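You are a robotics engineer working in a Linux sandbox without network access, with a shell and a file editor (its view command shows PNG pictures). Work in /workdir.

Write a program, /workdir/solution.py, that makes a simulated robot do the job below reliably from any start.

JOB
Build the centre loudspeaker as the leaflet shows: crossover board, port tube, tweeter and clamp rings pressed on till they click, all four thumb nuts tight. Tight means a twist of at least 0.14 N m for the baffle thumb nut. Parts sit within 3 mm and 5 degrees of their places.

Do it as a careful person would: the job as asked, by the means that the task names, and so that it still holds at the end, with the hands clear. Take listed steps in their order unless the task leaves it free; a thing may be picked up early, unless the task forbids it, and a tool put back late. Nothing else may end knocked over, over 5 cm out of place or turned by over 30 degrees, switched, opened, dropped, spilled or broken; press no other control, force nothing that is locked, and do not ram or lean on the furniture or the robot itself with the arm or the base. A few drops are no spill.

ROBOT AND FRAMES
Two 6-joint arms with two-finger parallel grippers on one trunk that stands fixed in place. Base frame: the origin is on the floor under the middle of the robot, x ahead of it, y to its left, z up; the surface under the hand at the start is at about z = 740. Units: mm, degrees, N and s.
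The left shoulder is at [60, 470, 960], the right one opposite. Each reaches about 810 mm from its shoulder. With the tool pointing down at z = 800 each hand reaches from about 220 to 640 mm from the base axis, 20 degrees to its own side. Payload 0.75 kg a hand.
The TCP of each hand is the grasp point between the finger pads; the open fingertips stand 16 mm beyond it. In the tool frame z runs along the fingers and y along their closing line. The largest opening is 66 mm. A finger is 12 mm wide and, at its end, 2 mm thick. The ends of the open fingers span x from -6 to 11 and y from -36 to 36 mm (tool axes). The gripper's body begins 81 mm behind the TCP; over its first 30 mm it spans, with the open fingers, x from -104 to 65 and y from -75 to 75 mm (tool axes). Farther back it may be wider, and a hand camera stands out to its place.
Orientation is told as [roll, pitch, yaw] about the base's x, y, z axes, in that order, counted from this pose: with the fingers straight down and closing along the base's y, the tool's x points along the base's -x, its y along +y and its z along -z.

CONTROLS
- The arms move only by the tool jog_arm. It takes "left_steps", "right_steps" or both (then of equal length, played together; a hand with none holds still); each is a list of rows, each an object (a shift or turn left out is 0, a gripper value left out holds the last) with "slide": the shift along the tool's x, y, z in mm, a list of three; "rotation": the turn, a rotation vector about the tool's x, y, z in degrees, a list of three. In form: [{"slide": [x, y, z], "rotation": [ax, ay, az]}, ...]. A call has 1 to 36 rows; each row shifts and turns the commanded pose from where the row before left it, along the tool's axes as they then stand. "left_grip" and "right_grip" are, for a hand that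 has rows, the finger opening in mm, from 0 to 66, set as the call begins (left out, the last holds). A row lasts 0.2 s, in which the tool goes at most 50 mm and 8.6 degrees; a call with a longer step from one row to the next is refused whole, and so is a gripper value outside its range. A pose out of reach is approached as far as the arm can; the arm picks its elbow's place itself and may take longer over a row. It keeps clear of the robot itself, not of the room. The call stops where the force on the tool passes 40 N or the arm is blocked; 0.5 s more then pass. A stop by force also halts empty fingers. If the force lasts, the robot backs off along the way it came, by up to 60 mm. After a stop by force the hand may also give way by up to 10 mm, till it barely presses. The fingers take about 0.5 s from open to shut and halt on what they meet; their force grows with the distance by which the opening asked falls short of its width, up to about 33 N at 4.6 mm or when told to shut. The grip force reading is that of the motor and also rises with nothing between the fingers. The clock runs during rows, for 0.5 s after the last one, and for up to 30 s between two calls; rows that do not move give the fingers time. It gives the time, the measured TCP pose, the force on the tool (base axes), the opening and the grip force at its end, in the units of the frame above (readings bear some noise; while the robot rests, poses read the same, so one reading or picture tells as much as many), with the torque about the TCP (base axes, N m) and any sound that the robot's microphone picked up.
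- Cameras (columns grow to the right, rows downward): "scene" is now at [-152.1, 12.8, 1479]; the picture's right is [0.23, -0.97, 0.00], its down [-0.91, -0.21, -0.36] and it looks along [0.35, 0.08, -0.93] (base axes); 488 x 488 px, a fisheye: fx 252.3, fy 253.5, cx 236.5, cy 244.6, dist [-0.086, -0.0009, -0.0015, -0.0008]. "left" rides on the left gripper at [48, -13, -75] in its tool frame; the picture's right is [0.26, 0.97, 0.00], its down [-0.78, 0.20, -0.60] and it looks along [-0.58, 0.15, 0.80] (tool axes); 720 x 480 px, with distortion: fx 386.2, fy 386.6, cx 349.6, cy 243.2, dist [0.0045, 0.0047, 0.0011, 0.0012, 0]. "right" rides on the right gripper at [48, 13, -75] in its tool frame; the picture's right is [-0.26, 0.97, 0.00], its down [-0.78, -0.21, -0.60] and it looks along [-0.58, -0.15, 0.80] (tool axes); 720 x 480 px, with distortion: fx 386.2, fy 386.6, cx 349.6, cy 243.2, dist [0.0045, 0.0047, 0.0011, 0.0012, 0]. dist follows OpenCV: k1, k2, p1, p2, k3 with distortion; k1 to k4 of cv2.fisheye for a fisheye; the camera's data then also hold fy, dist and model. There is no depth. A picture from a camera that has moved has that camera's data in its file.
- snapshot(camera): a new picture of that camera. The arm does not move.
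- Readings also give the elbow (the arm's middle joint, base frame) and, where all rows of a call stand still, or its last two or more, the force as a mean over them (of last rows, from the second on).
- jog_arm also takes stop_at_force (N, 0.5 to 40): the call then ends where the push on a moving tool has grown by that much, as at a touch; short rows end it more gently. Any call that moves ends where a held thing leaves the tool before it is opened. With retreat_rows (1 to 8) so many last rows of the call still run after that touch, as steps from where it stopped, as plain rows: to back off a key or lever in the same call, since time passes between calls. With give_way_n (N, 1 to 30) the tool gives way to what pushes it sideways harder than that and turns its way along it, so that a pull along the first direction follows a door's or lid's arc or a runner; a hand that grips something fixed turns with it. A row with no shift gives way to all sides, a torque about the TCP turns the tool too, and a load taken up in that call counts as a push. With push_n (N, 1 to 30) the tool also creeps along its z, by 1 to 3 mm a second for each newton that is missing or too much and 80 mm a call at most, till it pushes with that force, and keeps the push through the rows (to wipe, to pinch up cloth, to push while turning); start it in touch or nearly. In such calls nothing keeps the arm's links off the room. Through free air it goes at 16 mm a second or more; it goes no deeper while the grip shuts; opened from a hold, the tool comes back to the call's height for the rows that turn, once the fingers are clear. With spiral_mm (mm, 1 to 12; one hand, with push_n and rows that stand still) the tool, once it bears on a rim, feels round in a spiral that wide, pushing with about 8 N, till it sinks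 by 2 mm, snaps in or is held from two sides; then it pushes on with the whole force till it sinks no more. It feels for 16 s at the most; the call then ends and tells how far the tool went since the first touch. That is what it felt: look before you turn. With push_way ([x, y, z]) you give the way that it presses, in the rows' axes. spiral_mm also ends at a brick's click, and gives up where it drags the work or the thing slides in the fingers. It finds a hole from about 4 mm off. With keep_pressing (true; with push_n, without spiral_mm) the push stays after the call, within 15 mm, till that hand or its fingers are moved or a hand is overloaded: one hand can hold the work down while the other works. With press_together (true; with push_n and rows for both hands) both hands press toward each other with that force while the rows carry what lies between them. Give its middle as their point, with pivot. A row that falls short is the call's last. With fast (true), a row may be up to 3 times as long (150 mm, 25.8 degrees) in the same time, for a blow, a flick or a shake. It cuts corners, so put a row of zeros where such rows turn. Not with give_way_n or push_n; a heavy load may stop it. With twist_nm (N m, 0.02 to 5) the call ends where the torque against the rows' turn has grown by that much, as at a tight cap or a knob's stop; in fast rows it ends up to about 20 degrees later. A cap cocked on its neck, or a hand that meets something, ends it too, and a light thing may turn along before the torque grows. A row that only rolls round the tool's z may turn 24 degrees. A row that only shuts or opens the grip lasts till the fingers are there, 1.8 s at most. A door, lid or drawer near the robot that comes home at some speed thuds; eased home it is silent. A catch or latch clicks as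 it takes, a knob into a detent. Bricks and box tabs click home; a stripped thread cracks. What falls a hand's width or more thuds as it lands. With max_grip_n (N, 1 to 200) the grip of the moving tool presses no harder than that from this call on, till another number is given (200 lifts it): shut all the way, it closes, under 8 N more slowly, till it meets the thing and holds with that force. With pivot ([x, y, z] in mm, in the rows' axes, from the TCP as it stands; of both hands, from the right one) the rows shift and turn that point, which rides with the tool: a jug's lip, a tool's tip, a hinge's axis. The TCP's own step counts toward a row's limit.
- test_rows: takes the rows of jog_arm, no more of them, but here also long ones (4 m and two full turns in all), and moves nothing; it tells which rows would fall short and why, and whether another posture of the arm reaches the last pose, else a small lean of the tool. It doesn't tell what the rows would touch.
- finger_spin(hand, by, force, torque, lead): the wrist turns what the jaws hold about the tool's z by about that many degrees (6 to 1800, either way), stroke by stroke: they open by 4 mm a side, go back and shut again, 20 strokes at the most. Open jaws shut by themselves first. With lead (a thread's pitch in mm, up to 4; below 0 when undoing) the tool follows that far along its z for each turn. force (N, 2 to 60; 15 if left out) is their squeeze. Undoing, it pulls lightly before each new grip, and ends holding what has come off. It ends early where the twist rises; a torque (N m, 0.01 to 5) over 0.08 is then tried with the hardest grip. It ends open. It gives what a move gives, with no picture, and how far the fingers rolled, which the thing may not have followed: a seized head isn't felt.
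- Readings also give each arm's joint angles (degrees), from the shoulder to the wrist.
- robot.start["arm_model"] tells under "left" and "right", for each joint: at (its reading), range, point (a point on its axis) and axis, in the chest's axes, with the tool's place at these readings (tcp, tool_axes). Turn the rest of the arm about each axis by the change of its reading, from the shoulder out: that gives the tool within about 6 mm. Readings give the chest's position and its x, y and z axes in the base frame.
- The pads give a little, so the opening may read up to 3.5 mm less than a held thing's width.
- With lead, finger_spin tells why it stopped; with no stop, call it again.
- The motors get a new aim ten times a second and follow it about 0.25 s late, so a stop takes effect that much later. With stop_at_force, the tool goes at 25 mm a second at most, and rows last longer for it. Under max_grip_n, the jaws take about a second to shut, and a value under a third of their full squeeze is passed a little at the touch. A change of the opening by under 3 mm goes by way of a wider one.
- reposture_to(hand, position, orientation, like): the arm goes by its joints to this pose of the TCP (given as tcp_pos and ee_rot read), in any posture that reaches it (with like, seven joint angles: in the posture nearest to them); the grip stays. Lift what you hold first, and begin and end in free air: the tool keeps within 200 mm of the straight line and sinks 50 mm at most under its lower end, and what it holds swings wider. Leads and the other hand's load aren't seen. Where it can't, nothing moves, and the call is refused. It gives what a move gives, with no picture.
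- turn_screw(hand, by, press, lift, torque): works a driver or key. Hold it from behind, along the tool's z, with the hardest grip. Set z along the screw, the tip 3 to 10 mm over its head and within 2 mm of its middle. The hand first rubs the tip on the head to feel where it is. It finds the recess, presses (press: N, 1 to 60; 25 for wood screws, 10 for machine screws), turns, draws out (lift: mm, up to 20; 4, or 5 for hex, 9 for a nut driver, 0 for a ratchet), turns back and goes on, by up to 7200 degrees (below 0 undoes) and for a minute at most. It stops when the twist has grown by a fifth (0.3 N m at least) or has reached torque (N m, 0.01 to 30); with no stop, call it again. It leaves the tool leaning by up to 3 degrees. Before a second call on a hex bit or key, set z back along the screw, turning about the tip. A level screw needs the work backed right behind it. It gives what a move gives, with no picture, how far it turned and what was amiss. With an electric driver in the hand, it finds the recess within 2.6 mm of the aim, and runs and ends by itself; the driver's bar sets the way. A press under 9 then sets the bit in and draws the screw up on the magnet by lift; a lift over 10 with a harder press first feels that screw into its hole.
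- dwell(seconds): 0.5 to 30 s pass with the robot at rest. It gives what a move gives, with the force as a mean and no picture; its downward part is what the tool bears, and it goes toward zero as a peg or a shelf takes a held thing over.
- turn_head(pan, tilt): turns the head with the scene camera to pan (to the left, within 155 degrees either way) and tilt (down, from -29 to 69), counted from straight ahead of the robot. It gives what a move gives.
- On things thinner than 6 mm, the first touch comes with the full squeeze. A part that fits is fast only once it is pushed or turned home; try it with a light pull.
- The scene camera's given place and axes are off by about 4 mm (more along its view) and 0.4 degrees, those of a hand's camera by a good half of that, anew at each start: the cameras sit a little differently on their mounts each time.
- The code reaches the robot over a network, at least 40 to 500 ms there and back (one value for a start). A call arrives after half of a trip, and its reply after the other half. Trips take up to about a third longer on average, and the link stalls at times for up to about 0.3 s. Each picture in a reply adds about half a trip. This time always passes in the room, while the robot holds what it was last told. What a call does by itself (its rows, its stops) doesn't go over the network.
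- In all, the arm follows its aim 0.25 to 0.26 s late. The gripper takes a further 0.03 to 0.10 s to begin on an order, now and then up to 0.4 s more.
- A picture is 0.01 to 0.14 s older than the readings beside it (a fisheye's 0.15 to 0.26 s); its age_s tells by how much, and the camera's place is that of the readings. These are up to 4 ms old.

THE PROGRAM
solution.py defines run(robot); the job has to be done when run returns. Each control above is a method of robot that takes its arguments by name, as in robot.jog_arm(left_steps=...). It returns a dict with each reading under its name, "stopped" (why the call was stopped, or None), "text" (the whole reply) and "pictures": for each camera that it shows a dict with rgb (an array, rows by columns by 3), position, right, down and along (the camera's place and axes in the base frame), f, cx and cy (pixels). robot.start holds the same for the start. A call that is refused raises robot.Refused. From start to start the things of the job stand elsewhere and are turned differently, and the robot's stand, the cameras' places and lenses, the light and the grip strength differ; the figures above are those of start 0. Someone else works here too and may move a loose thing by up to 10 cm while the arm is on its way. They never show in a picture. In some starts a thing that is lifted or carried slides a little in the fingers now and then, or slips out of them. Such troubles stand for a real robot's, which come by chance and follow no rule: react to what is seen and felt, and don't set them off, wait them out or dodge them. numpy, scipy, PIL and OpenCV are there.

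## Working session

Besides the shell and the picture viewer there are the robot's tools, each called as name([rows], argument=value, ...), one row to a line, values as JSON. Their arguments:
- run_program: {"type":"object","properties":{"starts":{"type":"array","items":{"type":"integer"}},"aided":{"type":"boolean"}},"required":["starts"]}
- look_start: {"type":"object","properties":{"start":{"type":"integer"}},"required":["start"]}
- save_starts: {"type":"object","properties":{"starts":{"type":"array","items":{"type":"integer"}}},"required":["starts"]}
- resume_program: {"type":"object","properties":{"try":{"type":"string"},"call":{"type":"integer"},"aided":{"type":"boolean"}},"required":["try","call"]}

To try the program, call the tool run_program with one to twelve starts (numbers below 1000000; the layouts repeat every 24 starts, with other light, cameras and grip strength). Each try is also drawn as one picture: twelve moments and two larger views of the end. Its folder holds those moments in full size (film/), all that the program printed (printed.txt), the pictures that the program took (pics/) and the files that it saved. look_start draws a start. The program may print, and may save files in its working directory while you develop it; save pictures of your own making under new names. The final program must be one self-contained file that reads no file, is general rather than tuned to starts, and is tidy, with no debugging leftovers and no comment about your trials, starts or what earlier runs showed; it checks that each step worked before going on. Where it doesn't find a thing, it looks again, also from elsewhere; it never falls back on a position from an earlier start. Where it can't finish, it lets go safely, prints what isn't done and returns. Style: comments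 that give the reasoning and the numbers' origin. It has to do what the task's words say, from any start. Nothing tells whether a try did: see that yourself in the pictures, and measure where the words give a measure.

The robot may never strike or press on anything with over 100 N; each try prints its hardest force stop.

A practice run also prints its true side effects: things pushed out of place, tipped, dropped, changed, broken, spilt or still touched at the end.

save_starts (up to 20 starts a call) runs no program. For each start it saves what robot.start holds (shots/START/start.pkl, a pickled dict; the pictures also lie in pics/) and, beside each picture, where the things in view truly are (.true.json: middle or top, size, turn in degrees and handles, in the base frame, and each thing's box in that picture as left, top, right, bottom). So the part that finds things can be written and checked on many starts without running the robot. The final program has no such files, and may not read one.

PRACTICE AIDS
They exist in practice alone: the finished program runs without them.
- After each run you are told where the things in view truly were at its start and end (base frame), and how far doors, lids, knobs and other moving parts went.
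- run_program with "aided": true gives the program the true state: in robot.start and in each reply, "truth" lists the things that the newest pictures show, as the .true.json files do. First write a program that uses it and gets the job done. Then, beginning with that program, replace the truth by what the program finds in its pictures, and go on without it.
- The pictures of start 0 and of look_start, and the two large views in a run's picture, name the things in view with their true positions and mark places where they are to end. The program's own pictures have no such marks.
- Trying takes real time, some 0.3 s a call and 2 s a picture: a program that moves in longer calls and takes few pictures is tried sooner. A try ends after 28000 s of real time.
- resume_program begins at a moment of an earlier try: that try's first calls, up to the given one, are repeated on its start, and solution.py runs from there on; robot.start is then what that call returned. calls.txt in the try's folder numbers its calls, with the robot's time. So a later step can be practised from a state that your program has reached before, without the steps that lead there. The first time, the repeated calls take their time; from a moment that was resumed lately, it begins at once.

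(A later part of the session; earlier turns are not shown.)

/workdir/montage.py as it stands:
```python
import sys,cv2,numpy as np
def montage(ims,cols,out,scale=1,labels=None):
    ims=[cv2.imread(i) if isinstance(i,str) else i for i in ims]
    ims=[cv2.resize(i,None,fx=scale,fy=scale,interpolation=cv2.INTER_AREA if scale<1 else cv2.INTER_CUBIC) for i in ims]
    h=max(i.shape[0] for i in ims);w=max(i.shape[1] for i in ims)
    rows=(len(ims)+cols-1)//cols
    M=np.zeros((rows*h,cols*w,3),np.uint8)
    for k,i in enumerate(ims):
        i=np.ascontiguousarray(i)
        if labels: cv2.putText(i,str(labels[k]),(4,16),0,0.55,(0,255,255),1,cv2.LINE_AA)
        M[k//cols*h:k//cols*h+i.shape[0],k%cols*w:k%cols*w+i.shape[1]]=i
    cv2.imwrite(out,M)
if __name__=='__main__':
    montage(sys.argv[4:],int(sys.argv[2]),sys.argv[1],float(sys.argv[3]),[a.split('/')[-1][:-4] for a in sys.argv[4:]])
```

View /workdir/tmp/m1.png

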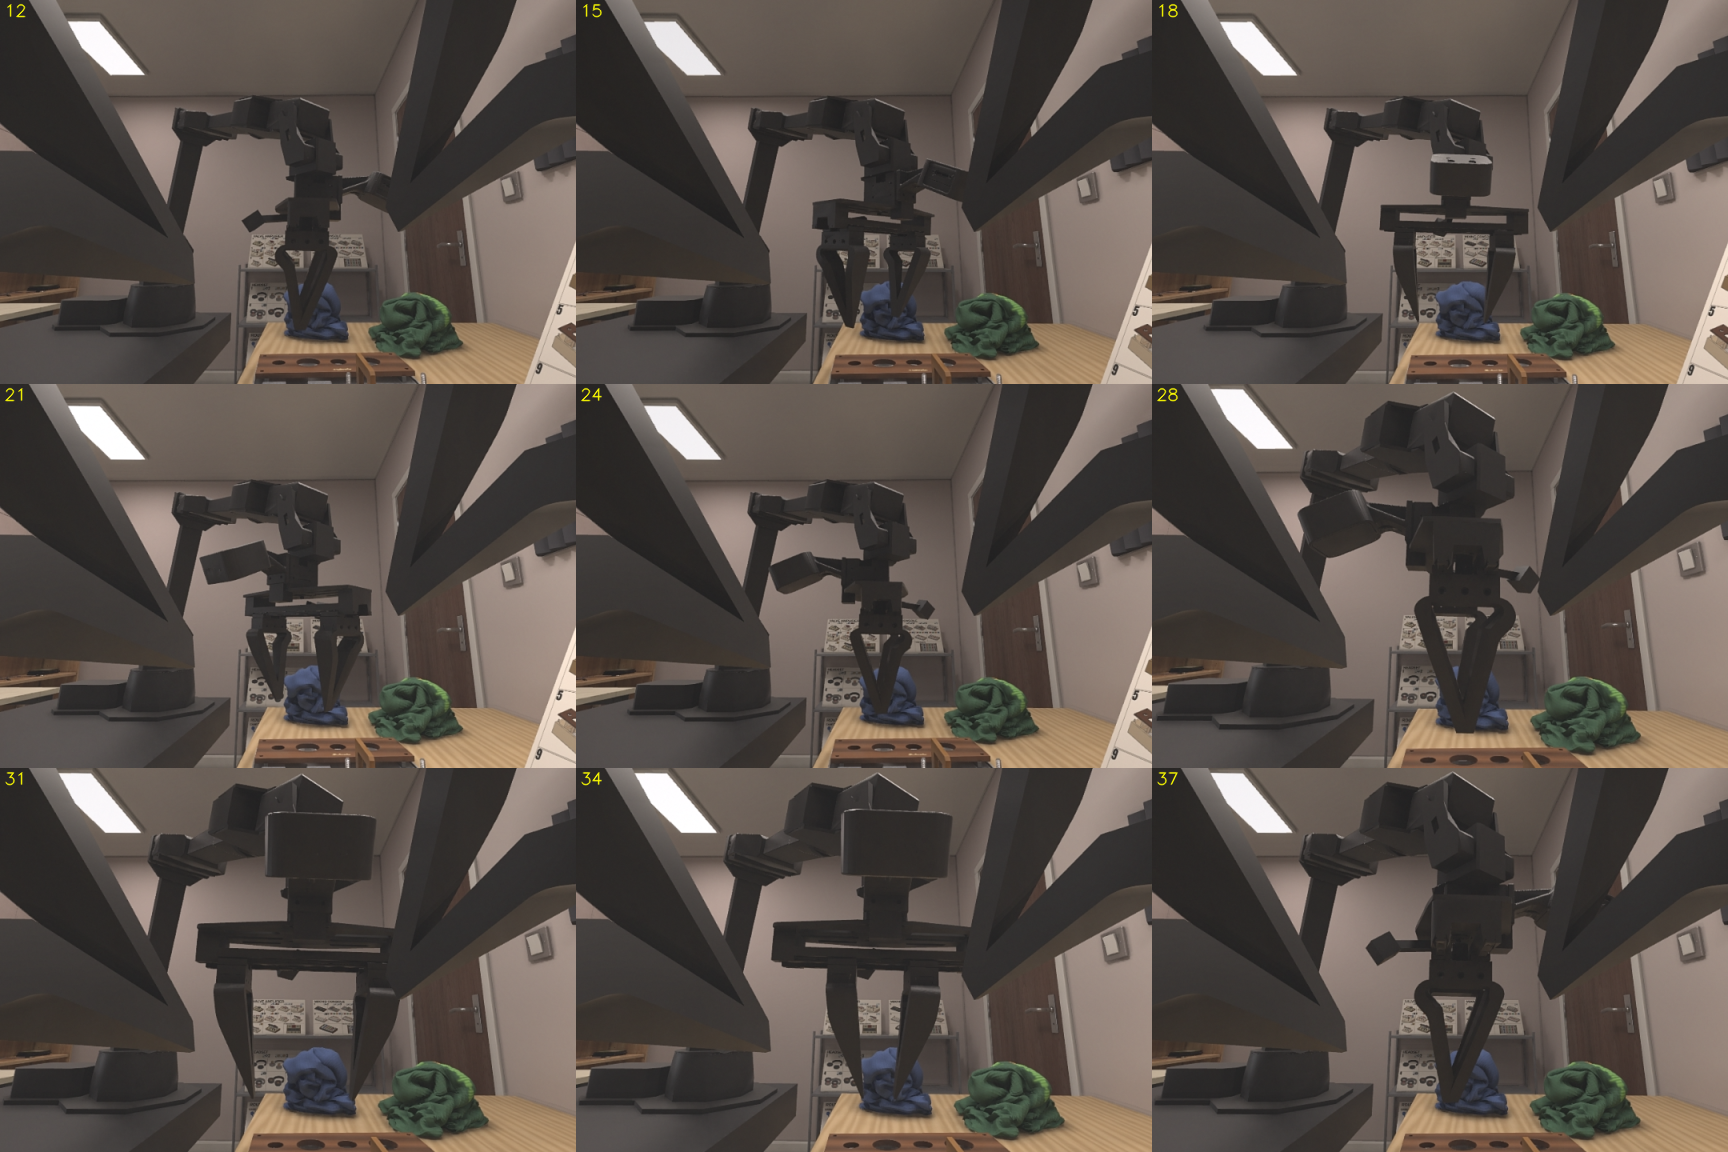

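View /workdir/tmp/m.png

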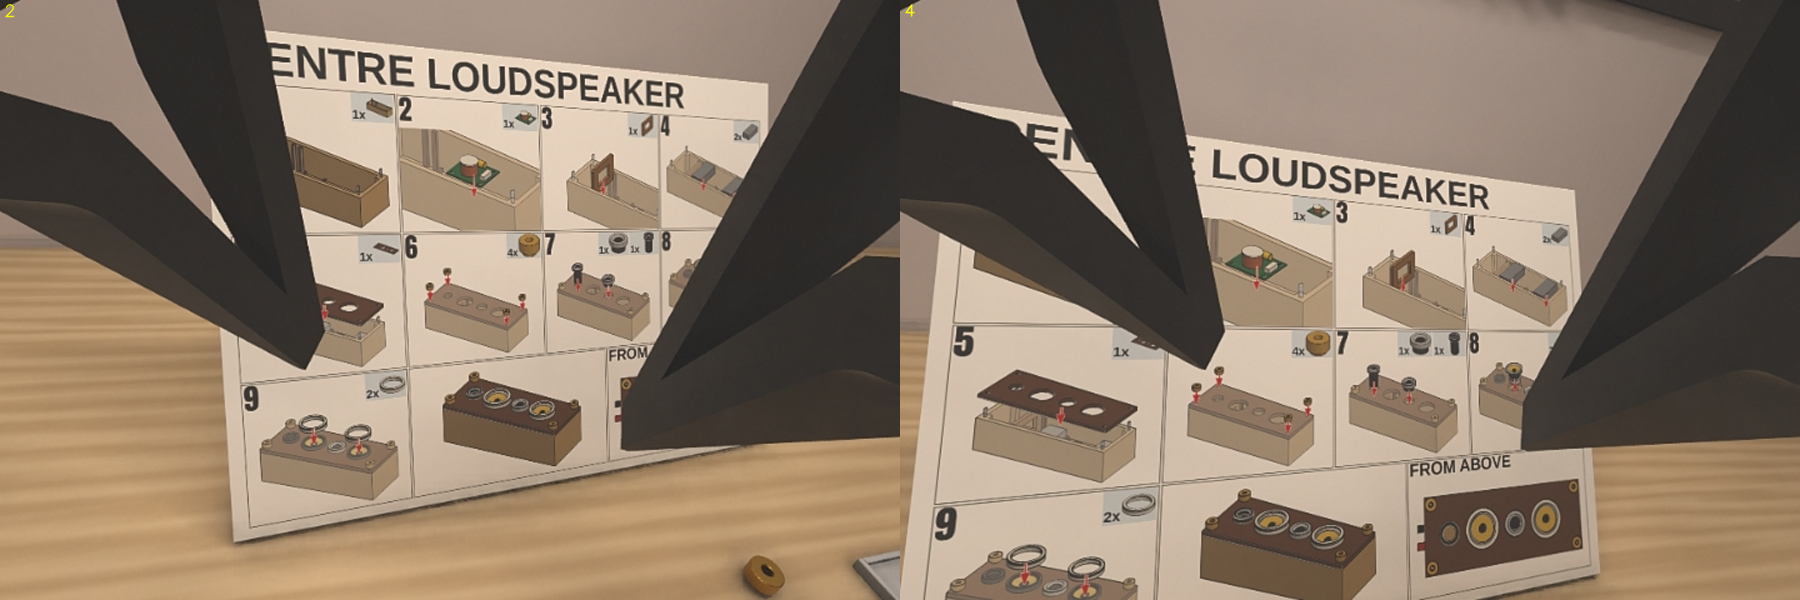

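```bash
cd /workdir; ls; ls runs src; wc -l *.py src/*.py; cat base0.py
```

```text
base0.py
dev.py
montage.py
pics
runs
shots
showlog.py
solution.py
src
start0
t1.py
t2.py
t3.py
tmp
runs:
003_start1
004_start0
005_start12
005_start15
005_start8
006_start12
006_start15
007_start0
007_start1
007_start10
007_start11
007_start2
007_start3
007_start4
007_start5
007_start6
007_start7
007_start8
007_start9
008_start15

src:
a_geometry.py
b_shapes.py
d_view.py
   89 base0.py
   52 dev.py
   14 montage.py
    9 showlog.py
  114 solution.py
   18 t1.py
   36 t2.py
   32 t3.py
  132 src/a_geometry.py
  124 src/b_shapes.py
  199 src/d_view.py
  819 total
import numpy as np, time, pickle, json
from scipy.spatial.transform import Rotation as Rot
np.set_printoptions(suppress=True,linewidth=200)
R0=np.diag([-1.,1,-1])
def rpy(r,p,y): return Rot.from_euler('xyz',[r,p,y],degrees=True).as_matrix()@R0
def rx(a): c,s=np.cos(np.radians(a)),np.sin(np.radians(a)); return np.array([[1,0,0],[0,c,-s],[0,s,c]])
def ry(a): c,s=np.cos(np.radians(a)),np.sin(np.radians(a)); return np.array([[c,0,s],[0,1,0],[-s,0,c]])
def rz(a): c,s=np.cos(np.radians(a)),np.sin(np.radians(a)); return np.array([[c,-s,0],[s,c,0],[0,0,1]])
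SG={'left':1,'right':-1}
L1=np.hypot(300,59.5);OFF=np.degrees(np.arctan2(59.5,300));L2=300.;L3=199.8
def fk(side,q):
    g=SG[side];sh=np.array([60,470*g,960.])
    A=rz(-g*q[0]);e=sh+A@ry(q[1]+OFF)@[0,0,L1]
    B=A@ry(q[1]+q[2]);w=e+B@[0,0,L2]
    R=B@rz(-g*q[3])@ry(q[4])@rz(-g*q[5])
    return w+R[:,2]*L3,R
def ik(side,p,R):
    g=SG[side];w=np.array(p)-R[:,2]*L3-[60,470*g,960.]
    h=np.degrees(np.arctan2(w[1],w[0]));r=np.hypot(w[0],w[1]);d=np.hypot(r,w[2])
    c=(d*d-L1*L1-L2*L2)/(2*L1*L2)
    if c>1:return None
    b=np.arccos(c);a=np.arctan2(r,w[2])-np.arctan2(L2*np.sin(b),L1+L2*np.cos(b))
    M=(rz(h)@ry(np.degrees(a+b))).T@R
    q4=np.degrees(np.arctan2(M[1,2],M[0,2]));q5=np.degrees(np.arccos(M[2,2]));q6=np.degrees(np.arctan2(M[2,1],-M[2,0]))
    return np.array([-g*h,np.degrees(a)-OFF,np.degrees(b)+OFF,-g*q4,q5,-g*q6])
def camtool(side):
    g=SG[side]
    C=np.array([[0.26*g,0.97,0],[-0.78,0.205*g,-0.6],[-0.58,0.153*g,0.8]]).T
    u,_,v=np.linalg.svd(C);return np.array([48,-13*g,-75.]),u@v
def view(side,target,R,dist,px=(350,130)):
    c,C=camtool(side);d=np.array([(px[0]-350)/386,(px[1]-243)/386,1]);d/=np.linalg.norm(d)
    return np.array(target)-R@(c+C@d*dist)
LOG=[]
class Arm:
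    def __init__(s,robot,side):
        s.r=robot;s.side=side;s.last=robot.start
        s.p,s.R=s.meas()
    def meas(s):
        return np.array(s.last[s.side+'_tcp_pos'],float),rpy(*s.last[s.side+'_ee_rot'])
    def rows(s,p,R,step=45,ang=8,n=None):
        p=np.array(p,float)
        rv=Rot.from_matrix(s.R.T@R).as_rotvec(degrees=True)
        n=n or max(1,int(np.ceil(np.linalg.norm(p-s.p)/step)),int(np.ceil(np.linalg.norm(rv)/ang)))
        out=[];Rc=s.R
        for i in range(n):
            out.append(dict(slide=(Rc.T@(p-s.p)/n).tolist(),rotation=(rv/n).tolist()))
            Rc=Rc@Rot.from_rotvec(rv/n,degrees=True).as_matrix()
        return out
    def go(s,p,R=None,grip=None,step=45,n=None,wait=0,**kw):
        R=s.R if R is None else R
        q=ik(s.side,p,R)
        if q is None or q[2]<25 or abs(q[5])>172 or q[4]>124: print('unreachable',p,q); return None
        rows=s.rows(p,R,step,n=n)+[{}]*wait
        a={s.side+'_steps':rows}
        if grip is not None:a[s.side+'_grip']=grip
        t=time.time()
        s.last=s.r.jog_arm(**a,**kw)
        s.p=np.array(p,float);s.R=R
        m,Rm=s.meas()
        LOG.append(dict(s.last,cmd=(s.p,s.R),side=s.side))
        print(s.side,'cmd',s.p.round(1),'err',(m-s.p).round(1),Rot.from_matrix(Rm@R.T).as_rotvec(degrees=True).round(1),'q',q.round(1),'dq',(ik(s.side,m,Rm)-q).round(2),'F',s.last[s.side+'_force'],'gap',s.last[s.side+'_finger_gap'],'stop',s.last['stopped'],'t',s.last['time'],'real %.1f'%(time.time()-t))
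        return s.last
    def snap(s,tag=''):
        t=time.time()
        r=s.r.snapshot(camera=s.side); r['tag']=tag; r['read']={k:v for k,v in s.last.items() if k!='pictures'}; LOG.append(r); print('snap',tag,'%.1f'%(time.time()-t)); return r
def snap(robot,cam,tag=''):
    r=robot.snapshot(camera=cam); r['tag']=tag; LOG.append(r); return r
def save(name='log.pkl'): pickle.dump(LOG,open(name,'wb'))
def jac(side,q):
    p,R=fk(side,q);J=np.zeros((6,6))
    for j in range(6):
        d=np.zeros(6);d[j]=0.01;p2,R2=fk(side,q+d)
        J[:3,j]=(p2-p)/np.radians(0.01)/1000;J[3:,j]=Rot.from_matrix(R2@R.T).as_rotvec()/np.radians(0.01)
    return J
def tau(side,r):
    q=np.array(r[side+'_joint angles'])[[0,1,3,4,5,6]]
    return jac(side,q).T@np.r_[r[side+'_force'],r[side+'_moment']]
def goq(s,qs,tag='',**kw):
    rows=[]
    for q in qs:
        p,R=fk(s.side,q)
        rows.append(dict(slide=(s.R.T@(p-s.p)).tolist(),rotation=Rot.from_matrix(s.R.T@R).as_rotvec(degrees=True).tolist()))
        s.p,s.R=p,R
    s.last=s.r.jog_arm(**{s.side+'_steps':rows},**kw)
    show(s,tag,q)
def show(s,tag,q):
    m,Rm=s.meas()
    LOG.append(dict(s.last,cmd=(s.p,s.R),side=s.side,note=tag))
    print(tag,'q',q.round(1),'dq',(ik(s.side,m,Rm)-q).round(2),'tau',tau(s.side,s.last).round(2),'err',(m-s.p).round(1),'t',s.last['time'],s.last['stopped'] or '')
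```

```bash
cd /workdir; cat src/a_geometry.py src/b_shapes.py src/d_view.py dev.py
```

```text
import itertools

import cv2
import numpy as np
from scipy.spatial.transform import Rotation

# ----------------------------------------------------------------------------
# Geometry. Poses are 4 x 4 matrices; lengths are mm and angles degrees.
# ----------------------------------------------------------------------------

EX, EY, EZ = np.eye(3)


def rot(vector):
    """Pose that turns by a rotation vector."""
    pose = np.eye(4)
    pose[:3, :3] = cv2.Rodrigues(np.radians(np.asarray(vector, float)))[0]
    return pose


def rx(angle):
    return rot(EX * angle)


def ry(angle):
    return rot(EY * angle)


def rz(angle):
    return rot(EZ * angle)


def shift(x=0.0, y=0.0, z=0.0):
    pose = np.eye(4)
    pose[:3, 3] = x, y, z
    return pose


def inv(pose):
    out = np.eye(4)
    out[:3, :3] = pose[:3, :3].T
    out[:3, 3] = -out[:3, :3] @ pose[:3, 3]
    return out


def apply(pose, points):
    return np.asarray(points, float) @ pose[:3, :3].T + pose[:3, 3]


def norm(vectors):
    return np.linalg.norm(vectors, axis=-1)


def unit(vectors):
    vectors = np.asarray(vectors, float)
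    return vectors / np.maximum(norm(vectors), 1e-9)[..., None]


def wrap(angle, period=360.0):
    return (angle + period / 2) % period - period / 2


def heading(vector):
    return float(np.degrees(np.arctan2(vector[1], vector[0])))


def turn_of(pose):
    return Rotation.from_matrix(pose[:3, :3]).as_rotvec(degrees=True)


def tilt_of(pose):
    """Angle between the pose's z axis and the z axis of its parent frame."""
    return float(np.degrees(np.arccos(np.clip(pose[2, 2], -1, 1))))


def swing(start, end):
    """The smallest rotation vector that takes one direction into another."""
    axis = np.cross(unit(start), unit(end))
    angle = np.degrees(np.arctan2(norm(axis), unit(start) @ unit(end)))
    return unit(axis) * angle


def motion(step, about=(0, 0, 0)):
    """Pose of a six-vector: a shift, and a turn about a point."""
    pose = rot(step[3:6])
    about = np.asarray(about, float)
    pose[:3, 3] = about + step[:3] - pose[:3, :3] @ about
    return pose


def moved(pose, step):
    """The pose shifted, and turned about its own origin, in parent axes."""
    return motion(np.asarray(step, float), pose[:3, 3]) @ pose


def difference(goal, pose):
    """The six-vector for which moved(pose, step) is goal."""
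    return np.r_[goal[:3, 3] - pose[:3, 3], turn_of(goal @ inv(pose))]


def flat_pose(x, y, z, yaw=0.0):
    return shift(x, y, z) @ rz(yaw)


def levelled(pose, z=None):
    """The pose with its tilt taken out, and put at height z if given."""
    return flat_pose(*pose[:2, 3], pose[2, 3] if z is None else z,
                     heading(pose[:, 0]))


def lever(offset):
    """Maps a six-vector about one point to one about a point at offset."""
    out = np.eye(6)
    out[:3, 3:] = np.radians(np.cross(np.eye(3), offset).T)
    return out


def both_axes(pose):
    """The pose's rotation, for six-vectors."""
    return np.kron(np.eye(2), pose[:3, :3])


def grid(*axes):
    """All combinations of the given values, one to a row."""
    return np.array(list(itertools.product(*axes)), float)


def span(low, high, step):
    """Evenly spaced values from low to high, at most step apart."""
    return np.linspace(low, high, int(np.ceil(abs(high - low) / step)) + 1)


# ----------------------------------------------------------------------------
# Shapes: the edges by which a thing is known, and the solids that hide them.
# ----------------------------------------------------------------------------

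# How the colour changes across an edge, going away from the face that it
# bounds, as weights on red, green and blue. ANY takes a change of any kind.
ANY = (0.0, 0.0, 0.0)
DARK = (0.34, 0.33, 0.33)
LIGHT = (-0.34, -0.33, -0.33)
PALE = (0.0, -0.2, -0.8)
GREEN = (1.0, -0.2, 0.0)
YELLOW = (-0.5, -0.5, 0.0)
BRASS = (-0.15, 0.0, 1.0)


class Shape:
    """Edge samples and convex solids of a thing, in its own frame."""

    def __init__(self, step=3.0):
        self.step = step
        self.samples = np.zeros((0, 12))  # point, tangent, outward, colour
        self.boxes = []
        self.cones = []
        self.flanks = []

    @staticmethod
    def _rows(points, tangent, outward, colour):
        return np.hstack([np.broadcast_to(np.asarray(part, float), points.shape)
                          for part in (points, tangent, outward, colour)])

    def _line_rows(self, start, end, outward, colour, step=None):
        start, way = np.array(start, float), np.subtract(end, start)
        count = max(2, int(norm(way) / (step or self.step)))
        along = (np.arange(count)[:, None] + 1) / (count + 1)
        return self._rows(start + along * way, unit(way), outward, colour)

    def line(self, start, end, outward, colour=ANY, step=None):
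        self.samples = np.vstack([self.samples, self._line_rows(
            start, end, outward, colour, step)])

    def circle(self, centre, radius, colour=ANY, step=None):
        """A level circle; colour is that of the disc inside it."""
        count = max(12, int(2 * np.pi * radius / (step or self.step)))
        angle = np.arange(count) * 2 * np.pi / count
        out = np.c_[np.cos(angle), np.sin(angle), np.zeros(count)]
        self.samples = np.vstack([self.samples, self._rows(
            centre + radius * out, np.cross(EZ, out), out, colour)])

    def rectangle(self, xs, ys, z, colour=ANY, step=None):
        for x, y, sign in zip(sorted(xs), sorted(ys), (-1, 1)):
            self.line((x, ys[0], z), (x, ys[1], z), sign * EX, colour, step)
            self.line((xs[0], y, z), (xs[1], y, z), sign * EY, colour, step)

    def uprights(self, xs, ys, zs, colour=ANY, step=None):
        for x, y in itertools.product(xs, ys):
            outward = np.sign([x - np.mean(xs), y - np.mean(ys), 0])
            self.line((x, y, zs[0]), (x, y, zs[1]), outward, colour, step)

    def box(self, xs, ys, zs):
        self.boxes.append(np.sort([xs, ys, zs], axis=1).T.astype(float))

    def cone(self, centre, zs, radii, colour=None):
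        """An upright round solid; with a colour, its flanks are edges too."""
        cone = np.array(centre, float), zs, np.broadcast_to(radii, 2)
        self.cones.append(cone)
        if colour is not None:
            self.flanks.append((cone, colour))

    def add(self, other, offset):
        """Take in another shape that sits unturned at an offset."""
        offset = np.array(offset, float)
        self.samples = np.vstack([self.samples,
                                  other.samples + np.r_[offset, np.zeros(9)]])
        self.boxes += [box + offset for box in other.boxes]

        def placed(cone):
            return cone[0] + offset[:2], np.add(cone[1], offset[2]), cone[2]

        self.cones += [placed(cone) for cone in other.cones]
        self.flanks += [(placed(cone), hue) for cone, hue in other.flanks]

    def hides(self, points, eye, grow=-0.25):
        """Which points lie behind the solids, grown by a margin."""
        way = eye - points
        way[np.abs(way) < 1e-6] = 1e-6
        hidden = np.zeros(len(points), bool)
        for low, high in self.boxes:
            near, far = (low - grow - points) / way, (high + grow - points) / way
            hidden |= (np.maximum(np.minimum(near, far).max(1), 0)
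                       < np.minimum(np.maximum(near, far).min(1), 1))
        level = (way[:, :2] ** 2).sum(1)
        for centre, zs, radii in self.cones:
            # A cone counts as three cylinders that lie inside it.
            cuts = np.linspace(0, 1, 2 if radii[0] == radii[1] else 4)
            offset = points[:, :2] - centre
            nearest = -(offset * way[:, :2]).sum(1) / level
            for part in zip(cuts, cuts[1:]):
                low, high = np.interp(part, (0, 1), zs)
                ends = np.sort(np.clip(
                    (np.array([[low - grow], [high + grow]]) - points[:, 2])
                    / way[:, 2], 0, 1), axis=0)
                closest = offset + np.clip(nearest, *ends)[:, None] * way[:, :2]
                radius = np.interp(part, (0, 1), radii).min() + grow
                hidden |= (ends[0] < ends[1]) & (norm(closest) < radius)
        return hidden

    def edges(self, eye):
        """The edge samples that can be seen from a point."""
        rows = [self.samples]
        for (centre, zs, radii), colour in self.flanks:
            to_eye = eye[:2] - centre
            slope = (radii[1] - radii[0]) / (zs[1] - zs[0])
            cosine = (radii[0] + slope * (eye[2] - zs[0])) / norm(to_eye)
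            if abs(cosine) < 0.98:
                for sign in (-1, 1):
                    out = rz(heading(to_eye)
                             + sign * np.degrees(np.arccos(cosine)))[:3, 0]
                    rows.append(self._line_rows(
                        *(np.r_[centre, z] + r * out for z, r in zip(zs, radii)),
                        out, colour, min(self.step, 2.0)))
        rows = np.vstack(rows)
        return rows[~self.hides(rows[:, :3], eye)]


# ----------------------------------------------------------------------------
# Pictures, and fitting a shape's edges to them.
# ----------------------------------------------------------------------------

# An edge is taken to be found to within a third of a pixel, but neighbouring
# samples share their errors; this larger spread keeps fits from being too sure.
EDGE_PX = 1.0


class Fit:
    """A fitted pose, with what the picture says about it."""

    def __init__(self, pose, sureness, share, count):
        self.pose = pose
        self.sureness = sureness  # information on moved(pose, step)
        self.share = share  # of the edge samples in view, the part that matched
        self.count = count

    def good(self, share=0.5, count=30):
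        return self.share >= share and self.count >= count


class View:
    """One picture, with the pose that its camera is believed to have had."""

    def __init__(self, picture, camera=None):
        self.rgb = np.ascontiguousarray(picture["rgb"])
        self.size = np.array(self.rgb.shape[1::-1])
        self.focal = np.array([picture["f"], picture.get("fy", picture["f"])])
        self.centre = np.array([picture["cx"], picture["cy"]])
        self.lens = np.asarray(picture.get("dist", np.zeros(5)), float)
        self.fisheye = picture.get("model") == "fisheye"
        self.given = shift(*picture["position"])
        self.given[:3, :3] = Rotation.from_matrix(np.column_stack(
            [picture[axis] for axis in ("right", "down", "along")])).as_matrix()
        self.camera = self.given if camera is None else camera
        self.smooth = cv2.GaussianBlur(self.rgb.astype(np.float32), (0, 0), 0.7)
        self.free = np.ones(self.rgb.shape[:2], bool)  # not behind the fingers
        self.slopes = {}

    def pixels(self, local):
        """Pixels of points given in the camera's frame."""
        flat = local[..., :2] / np.maximum(local[..., 2:], 1.0)
        square = (flat ** 2).sum(-1, keepdims=True)
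        if self.fisheye:
            radius = np.sqrt(square) + 1e-9
            angle = np.arctan(radius)
            flat = flat / radius * angle * np.polyval(
                np.r_[self.lens[3::-1], 1.0], angle ** 2)
        else:
            skew = self.lens[3:1:-1]
            square = np.minimum(square, 9.0)
            flat = (flat * (1 + square * (self.lens[0] + self.lens[1] * square)
                            + 2 * np.clip(flat @ skew, -0.1, 0.1)[..., None])
                    + square * skew)
        return flat * self.focal + self.centre

    def project(self, points):
        return self.pixels(apply(inv(self.camera), points))

    def on_level(self, pixels, z):
        """Where the rays through pixels of a hand camera meet a level plane."""
        matrix = np.diag(np.r_[self.focal, 1.0])
        matrix[:2, 2] = self.centre
        flat = cv2.undistortPoints(np.reshape(pixels, (-1, 1, 2)).astype(float),
                                   matrix, self.lens)[:, 0]
        rays = np.c_[flat, np.ones(len(flat))] @ self.camera[:3, :3].T
        eye = self.camera[:3, 3]
        return eye + rays * (z - eye[2]) / np.minimum(rays[:, 2:], -1e-3)

    def sees(self, pixels, border=3):
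        """Which pixels are in the picture and clear of the fingers."""
        inside = ((pixels > border) & (pixels < self.size - 1 - border)).all(-1)
        index = np.clip(pixels + 0.5, 0, self.size - 1).astype(int)
        return inside & self.free[index[..., 1], index[..., 0]]

    def visible(self, shape, pose, cover=()):
        """Edge samples of a shape that no (shape, pose) of cover hides."""
        eye = self.camera[:3, 3]
        rows = shape.edges(apply(inv(pose), eye))
        for other, place in cover:
            rows = rows[~other.hides(apply(inv(place) @ pose, rows[:, :3]),
                                     apply(inv(place), eye), 1.5)]
        return rows

    def outline(self, rows, pose):
        """Pixels of edge samples, and their outward normals in the picture."""
        here = self.project(apply(pose, rows[:, :3]))
        along, out = (self.project(apply(pose, rows[:, :3] + 0.1 * way)) - here
                      for way in (rows[:, 3:6], rows[:, 6:9]))
        normal = unit(along[:, ::-1] * (1, -1))
        return here, normal * np.where((normal * out).sum(1) < 0, -1, 1)[:, None]

    def rank(self, shape, pose, steps, about=None, blur=2.0, cover=()):
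        """How well a shape's edges lie on the picture's, after each step."""
        if blur not in self.slopes:
            soft = cv2.GaussianBlur(self.smooth, (0, 0), blur)
            scale = blur / 8 / (soft.mean(2, keepdims=True) + 25)
            self.slopes[blur] = np.stack(
                [cv2.Sobel(soft, -1, *way) * scale for way in ((1, 0), (0, 1))],
                2).reshape(-1, 2, 3)
        rows = self.visible(shape, pose, cover)
        rows = rows[::len(rows) // 250 + 1]
        if not len(rows):
            return np.zeros(len(steps))
        normal = self.outline(rows, pose)[1].astype(np.float32)
        about = pose[:3, 3] if about is None else about
        arms = apply(pose, rows[:, :3]) - about
        scores = []
        for some in np.array_split(steps, len(steps) // 500 + 1):
            turns = Rotation.from_rotvec(some[:, 3:], degrees=True).as_matrix()
            pixels = self.project(arms @ turns.transpose(0, 2, 1)
                                  + about + some[:, None, :3])
            seen = self.sees(pixels)
            index = np.clip(pixels + 0.5, 0, self.size - 1).astype(int)
            slope = np.einsum("knac,na->knc", self.slopes[blur][
                index[..., 1] * self.size[0] + index[..., 0]], normal)
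            strength = np.clip(response(slope, rows[:, 9:]) / 0.08, -0.3, 1)
            # A few samples that happen to lie on edges are no evidence.
            scores.append((strength * seen).sum(1)
                          / (seen.sum(1) + 0.15 * len(rows)))
        return np.concatenate(scores)

    def search(self, shape, pose, steps, about=None, blur=2.0, cover=()):
        """The pose after the step that ranks best, and its score."""
        about = pose[:3, 3] if about is None else about
        scores = self.rank(shape, pose, steps, about, blur, cover)
        return motion(steps[scores.argmax()], about) @ pose, scores.max()

    def match(self, pixels, normal, colour, reach):
        """Offsets along the normals to the likeliest edges, and their worth."""
        steps = np.arange(-reach - 2, reach + 3)
        profile = 0
        for aside in (-1, 0, 1):
            where = (pixels + aside * normal[:, ::-1] * (1, -1))[:, None] \
                + steps[:, None] * normal[:, None]
            profile = profile + cv2.remap(
                self.smooth, where.astype(np.float32), None, cv2.INTER_LINEAR,
                borderMode=cv2.BORDER_REPLICATE) / 3
        slope = response((profile[:, 2:] - profile[:, :-2]) / 2, colour[:, None])
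        before, here, after = slope[:, :-2], slope[:, 1:-1], slope[:, 2:]
        # The grain of the wood stays under a contrast of about 1 % a pixel.
        contrast = here / (profile[:, 2:-2].mean(2) + 25)
        offsets = steps[2:-2] + 0.5 * (before - after) / np.minimum(
            before - 2 * here + after, -1e-6)
        worth = np.clip((contrast - 0.008) / 0.03, 0, 1)
        worth *= (here >= before) & (here > after) & self.sees(
            pixels[:, None] + steps[2:-2, None] * normal[:, None])
        liking = (worth * np.clip(contrast, 0, 0.15) ** 0.5
                  / (1 + (1.5 * steps[2:-2] / reach) ** 2))
        best = np.arange(len(pixels)), liking.argmax(1)
        return np.where(worth[best] > 0, offsets[best], 0), worth[best]

    def fit(self, shape, pose, spread, about=None, cover=(), prior=None,
            reaches=(8, 5, 3, 2, 2)):
        """Move a shape until its edges lie on those in the picture.

        spread tells how far the pose may be from prior: six standard
        deviations or a covariance, for a step in world axes about a point.
        """
        prior = pose if prior is None else prior
        spread = np.asarray(spread, float)
        doubt = np.diag(spread ** 2) if spread.ndim == 1 else spread
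        to_origin = lever(np.zeros(3) if about is None else prior[:3, 3] - about)
        pull = np.linalg.inv(to_origin @ doubt @ to_origin.T)
        result = Fit(pose, np.zeros((6, 6)), 0.0, 0)
        for reach in reaches:
            rows = self.visible(shape, pose, cover)
            pixels, normal = self.outline(rows, pose)
            seen = self.sees(pixels)
            if seen.sum() < 8:
                return Fit(pose, np.zeros((6, 6)), 0.0, 0)
            rows, pixels, normal = rows[seen], pixels[seen], normal[seen]
            offsets, worth = self.match(pixels, normal, rows[:, 9:], reach)
            points = apply(pose, rows[:, :3])
            by_shift = np.stack(
                [((self.project(points + 0.1 * axis) - pixels) * normal).sum(1)
                 for axis in np.eye(3)], 1) / 0.1
            slopes = np.c_[by_shift,
                           np.radians(np.cross(points - pose[:3, 3], by_shift))]
            back, step = difference(prior, pose), np.zeros(6)
            for width in np.array([0.8, 0.5, 0.35, 0.3, 0.3]) * reach:
                left = offsets - slopes @ step
                weight = worth / (1 + (left / width) ** 2) ** 1.5 / EDGE_PX ** 2
                sureness = slopes.T @ (slopes * weight[:, None])
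                step = np.linalg.solve(
                    sureness + pull, slopes.T @ (weight * offsets) + pull @ back)
            pose = moved(pose, step)
            hit = (worth > 0.15) & (np.abs(offsets - slopes @ step) < 1.2)
            result = Fit(pose, sureness, float(hit.mean()), int(hit.sum()))
        return result


def response(slope, colour):
    """Strength of colour slopes in the sense that their edges should have."""
    return np.where(colour.any(-1), (slope * colour).sum(-1),
                    np.sqrt((slope ** 2).mean(-1)))


import glob,pickle,sys,time,json
_src=''.join(open(f).read() for f in sorted(glob.glob('/workdir/src/[a-y]_*.py')))
open('/workdir/tmp/all.py','w').write(_src)
exec(compile(_src,'/workdir/tmp/all.py','exec'))
np.set_printoptions(suppress=True,linewidth=200,precision=2)
from montage import montage
def loadlog(run,tag=None):
    L=pickle.load(open(f'/workdir/runs/{run}/log.pkl','rb'))
    return [(i,r) for i,r in enumerate(L) if 'tag' in r and (tag is None or r['tag'] in tag.split(','))]
def darkmask(v):
    d=(v.smooth.max(2)<75).astype(np.uint8)
    d=cv2.morphologyEx(d,cv2.MORPH_OPEN,np.ones((7,7)))
    n,lab,st,_=cv2.connectedComponentsWithStats(d)
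    m=np.isin(lab,[i for i in range(1,n) if st[i,4]>15000])
    v.free=cv2.dilate(m.astype(np.uint8),np.ones((11,11)))==0
def draw(v,items,img=None,k=1):
    img=cv2.resize(v.rgb[:,:,::-1],None,fx=k,fy=k,interpolation=cv2.INTER_CUBIC) if img is None else img
    for n,(shape,pose) in enumerate(items):
        rows=v.visible(shape,pose)
        px=v.project(apply(pose,rows[:,:3]))
        for p in px[v.sees(px)]: cv2.circle(img,tuple((((p+.5)*k-.5)*16).astype(int).tolist()),14,[(255,255,0),(255,0,255),(0,255,0),(0,0,255)][n%4],-1,cv2.LINE_AA,4)
    return img
def truecab(T):
    t=[t for t in T if 'cabinet' in t['name']][0]
    return flat_pose(*t['centre'][:2],740,t['yaw'])@shift(6,0,0)
def bundle(make,dims,views,poses,free=None,rounds=(4,3,2,2),spread=(20,20,20,10,10,10),each=None):
    """fit the dims of a shape and its pose in each view"""
    free=free or list(dims); dims=dict(dims); poses=list(poses); pri=list(poses)
    for reach in rounds:
        sh=make(**dims); alt=[make(**{**dims,k:dims[k]+0.001}) for k in free]
        H=np.eye(len(free))*0.05;b=np.zeros(len(free));sq=[]
        for i,v in enumerate(views):
            poses[i]=v.fit(sh,poses[i],spread,reaches=(reach,reach),prior=pri[i]).pose;P=poses[i]
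            eye=apply(inv(P),v.camera[:3,3])
            def allrows(s):
                h=s.hides; s.hides=lambda p,e:np.zeros(len(p),bool); r=s.edges(eye); s.hides=h; return r
            rows=allrows(sh); keep=~sh.hides(rows[:,:3],eye)
            px,n=v.outline(rows,P); keep&=v.sees(px)
            if keep.sum()<20: continue
            off,w=v.match(px[keep],n[keep],rows[keep,9:],reach); sq+=list(off[w>.2]); w=w/(1+(off/(0.4*reach))**2)
            A=[]
            for a in alt:
                r2=allrows(a)
                A.append(((v.project(apply(P,r2[:,:3]))-px)*n).sum(1)[keep]/0.001 if len(r2)==len(rows) else np.zeros(keep.sum()))
            A=np.array(A).T
            B=np.array([((v.project(apply(moved(P,e*0.01),rows[:,:3]))-px)*n).sum(1)[keep]/0.01 for e in np.eye(6)]).T
            Bi=np.linalg.inv(B.T@(B*w[:,None])+np.diag(1/np.square(spread)));AB=A.T@(B*w[:,None])
            H+=A.T@(A*w[:,None])-AB@Bi@AB.T;b+=A.T@(w*off)-AB@Bi@(B.T@(w*off)+difference(pri[i],P)/np.square(spread))
        d=np.linalg.solve(H,b)
        for k,x in zip(free,d): dims[k]+=float(x)
    print(' '.join('%s=%.2f(%.2f)'%(k,dims[k],s) for k,s in zip(free,np.sqrt(np.diag(np.linalg.inv(H))))),'median px %.2f'%np.median(np.abs(sq)))
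    return dims,poses
```

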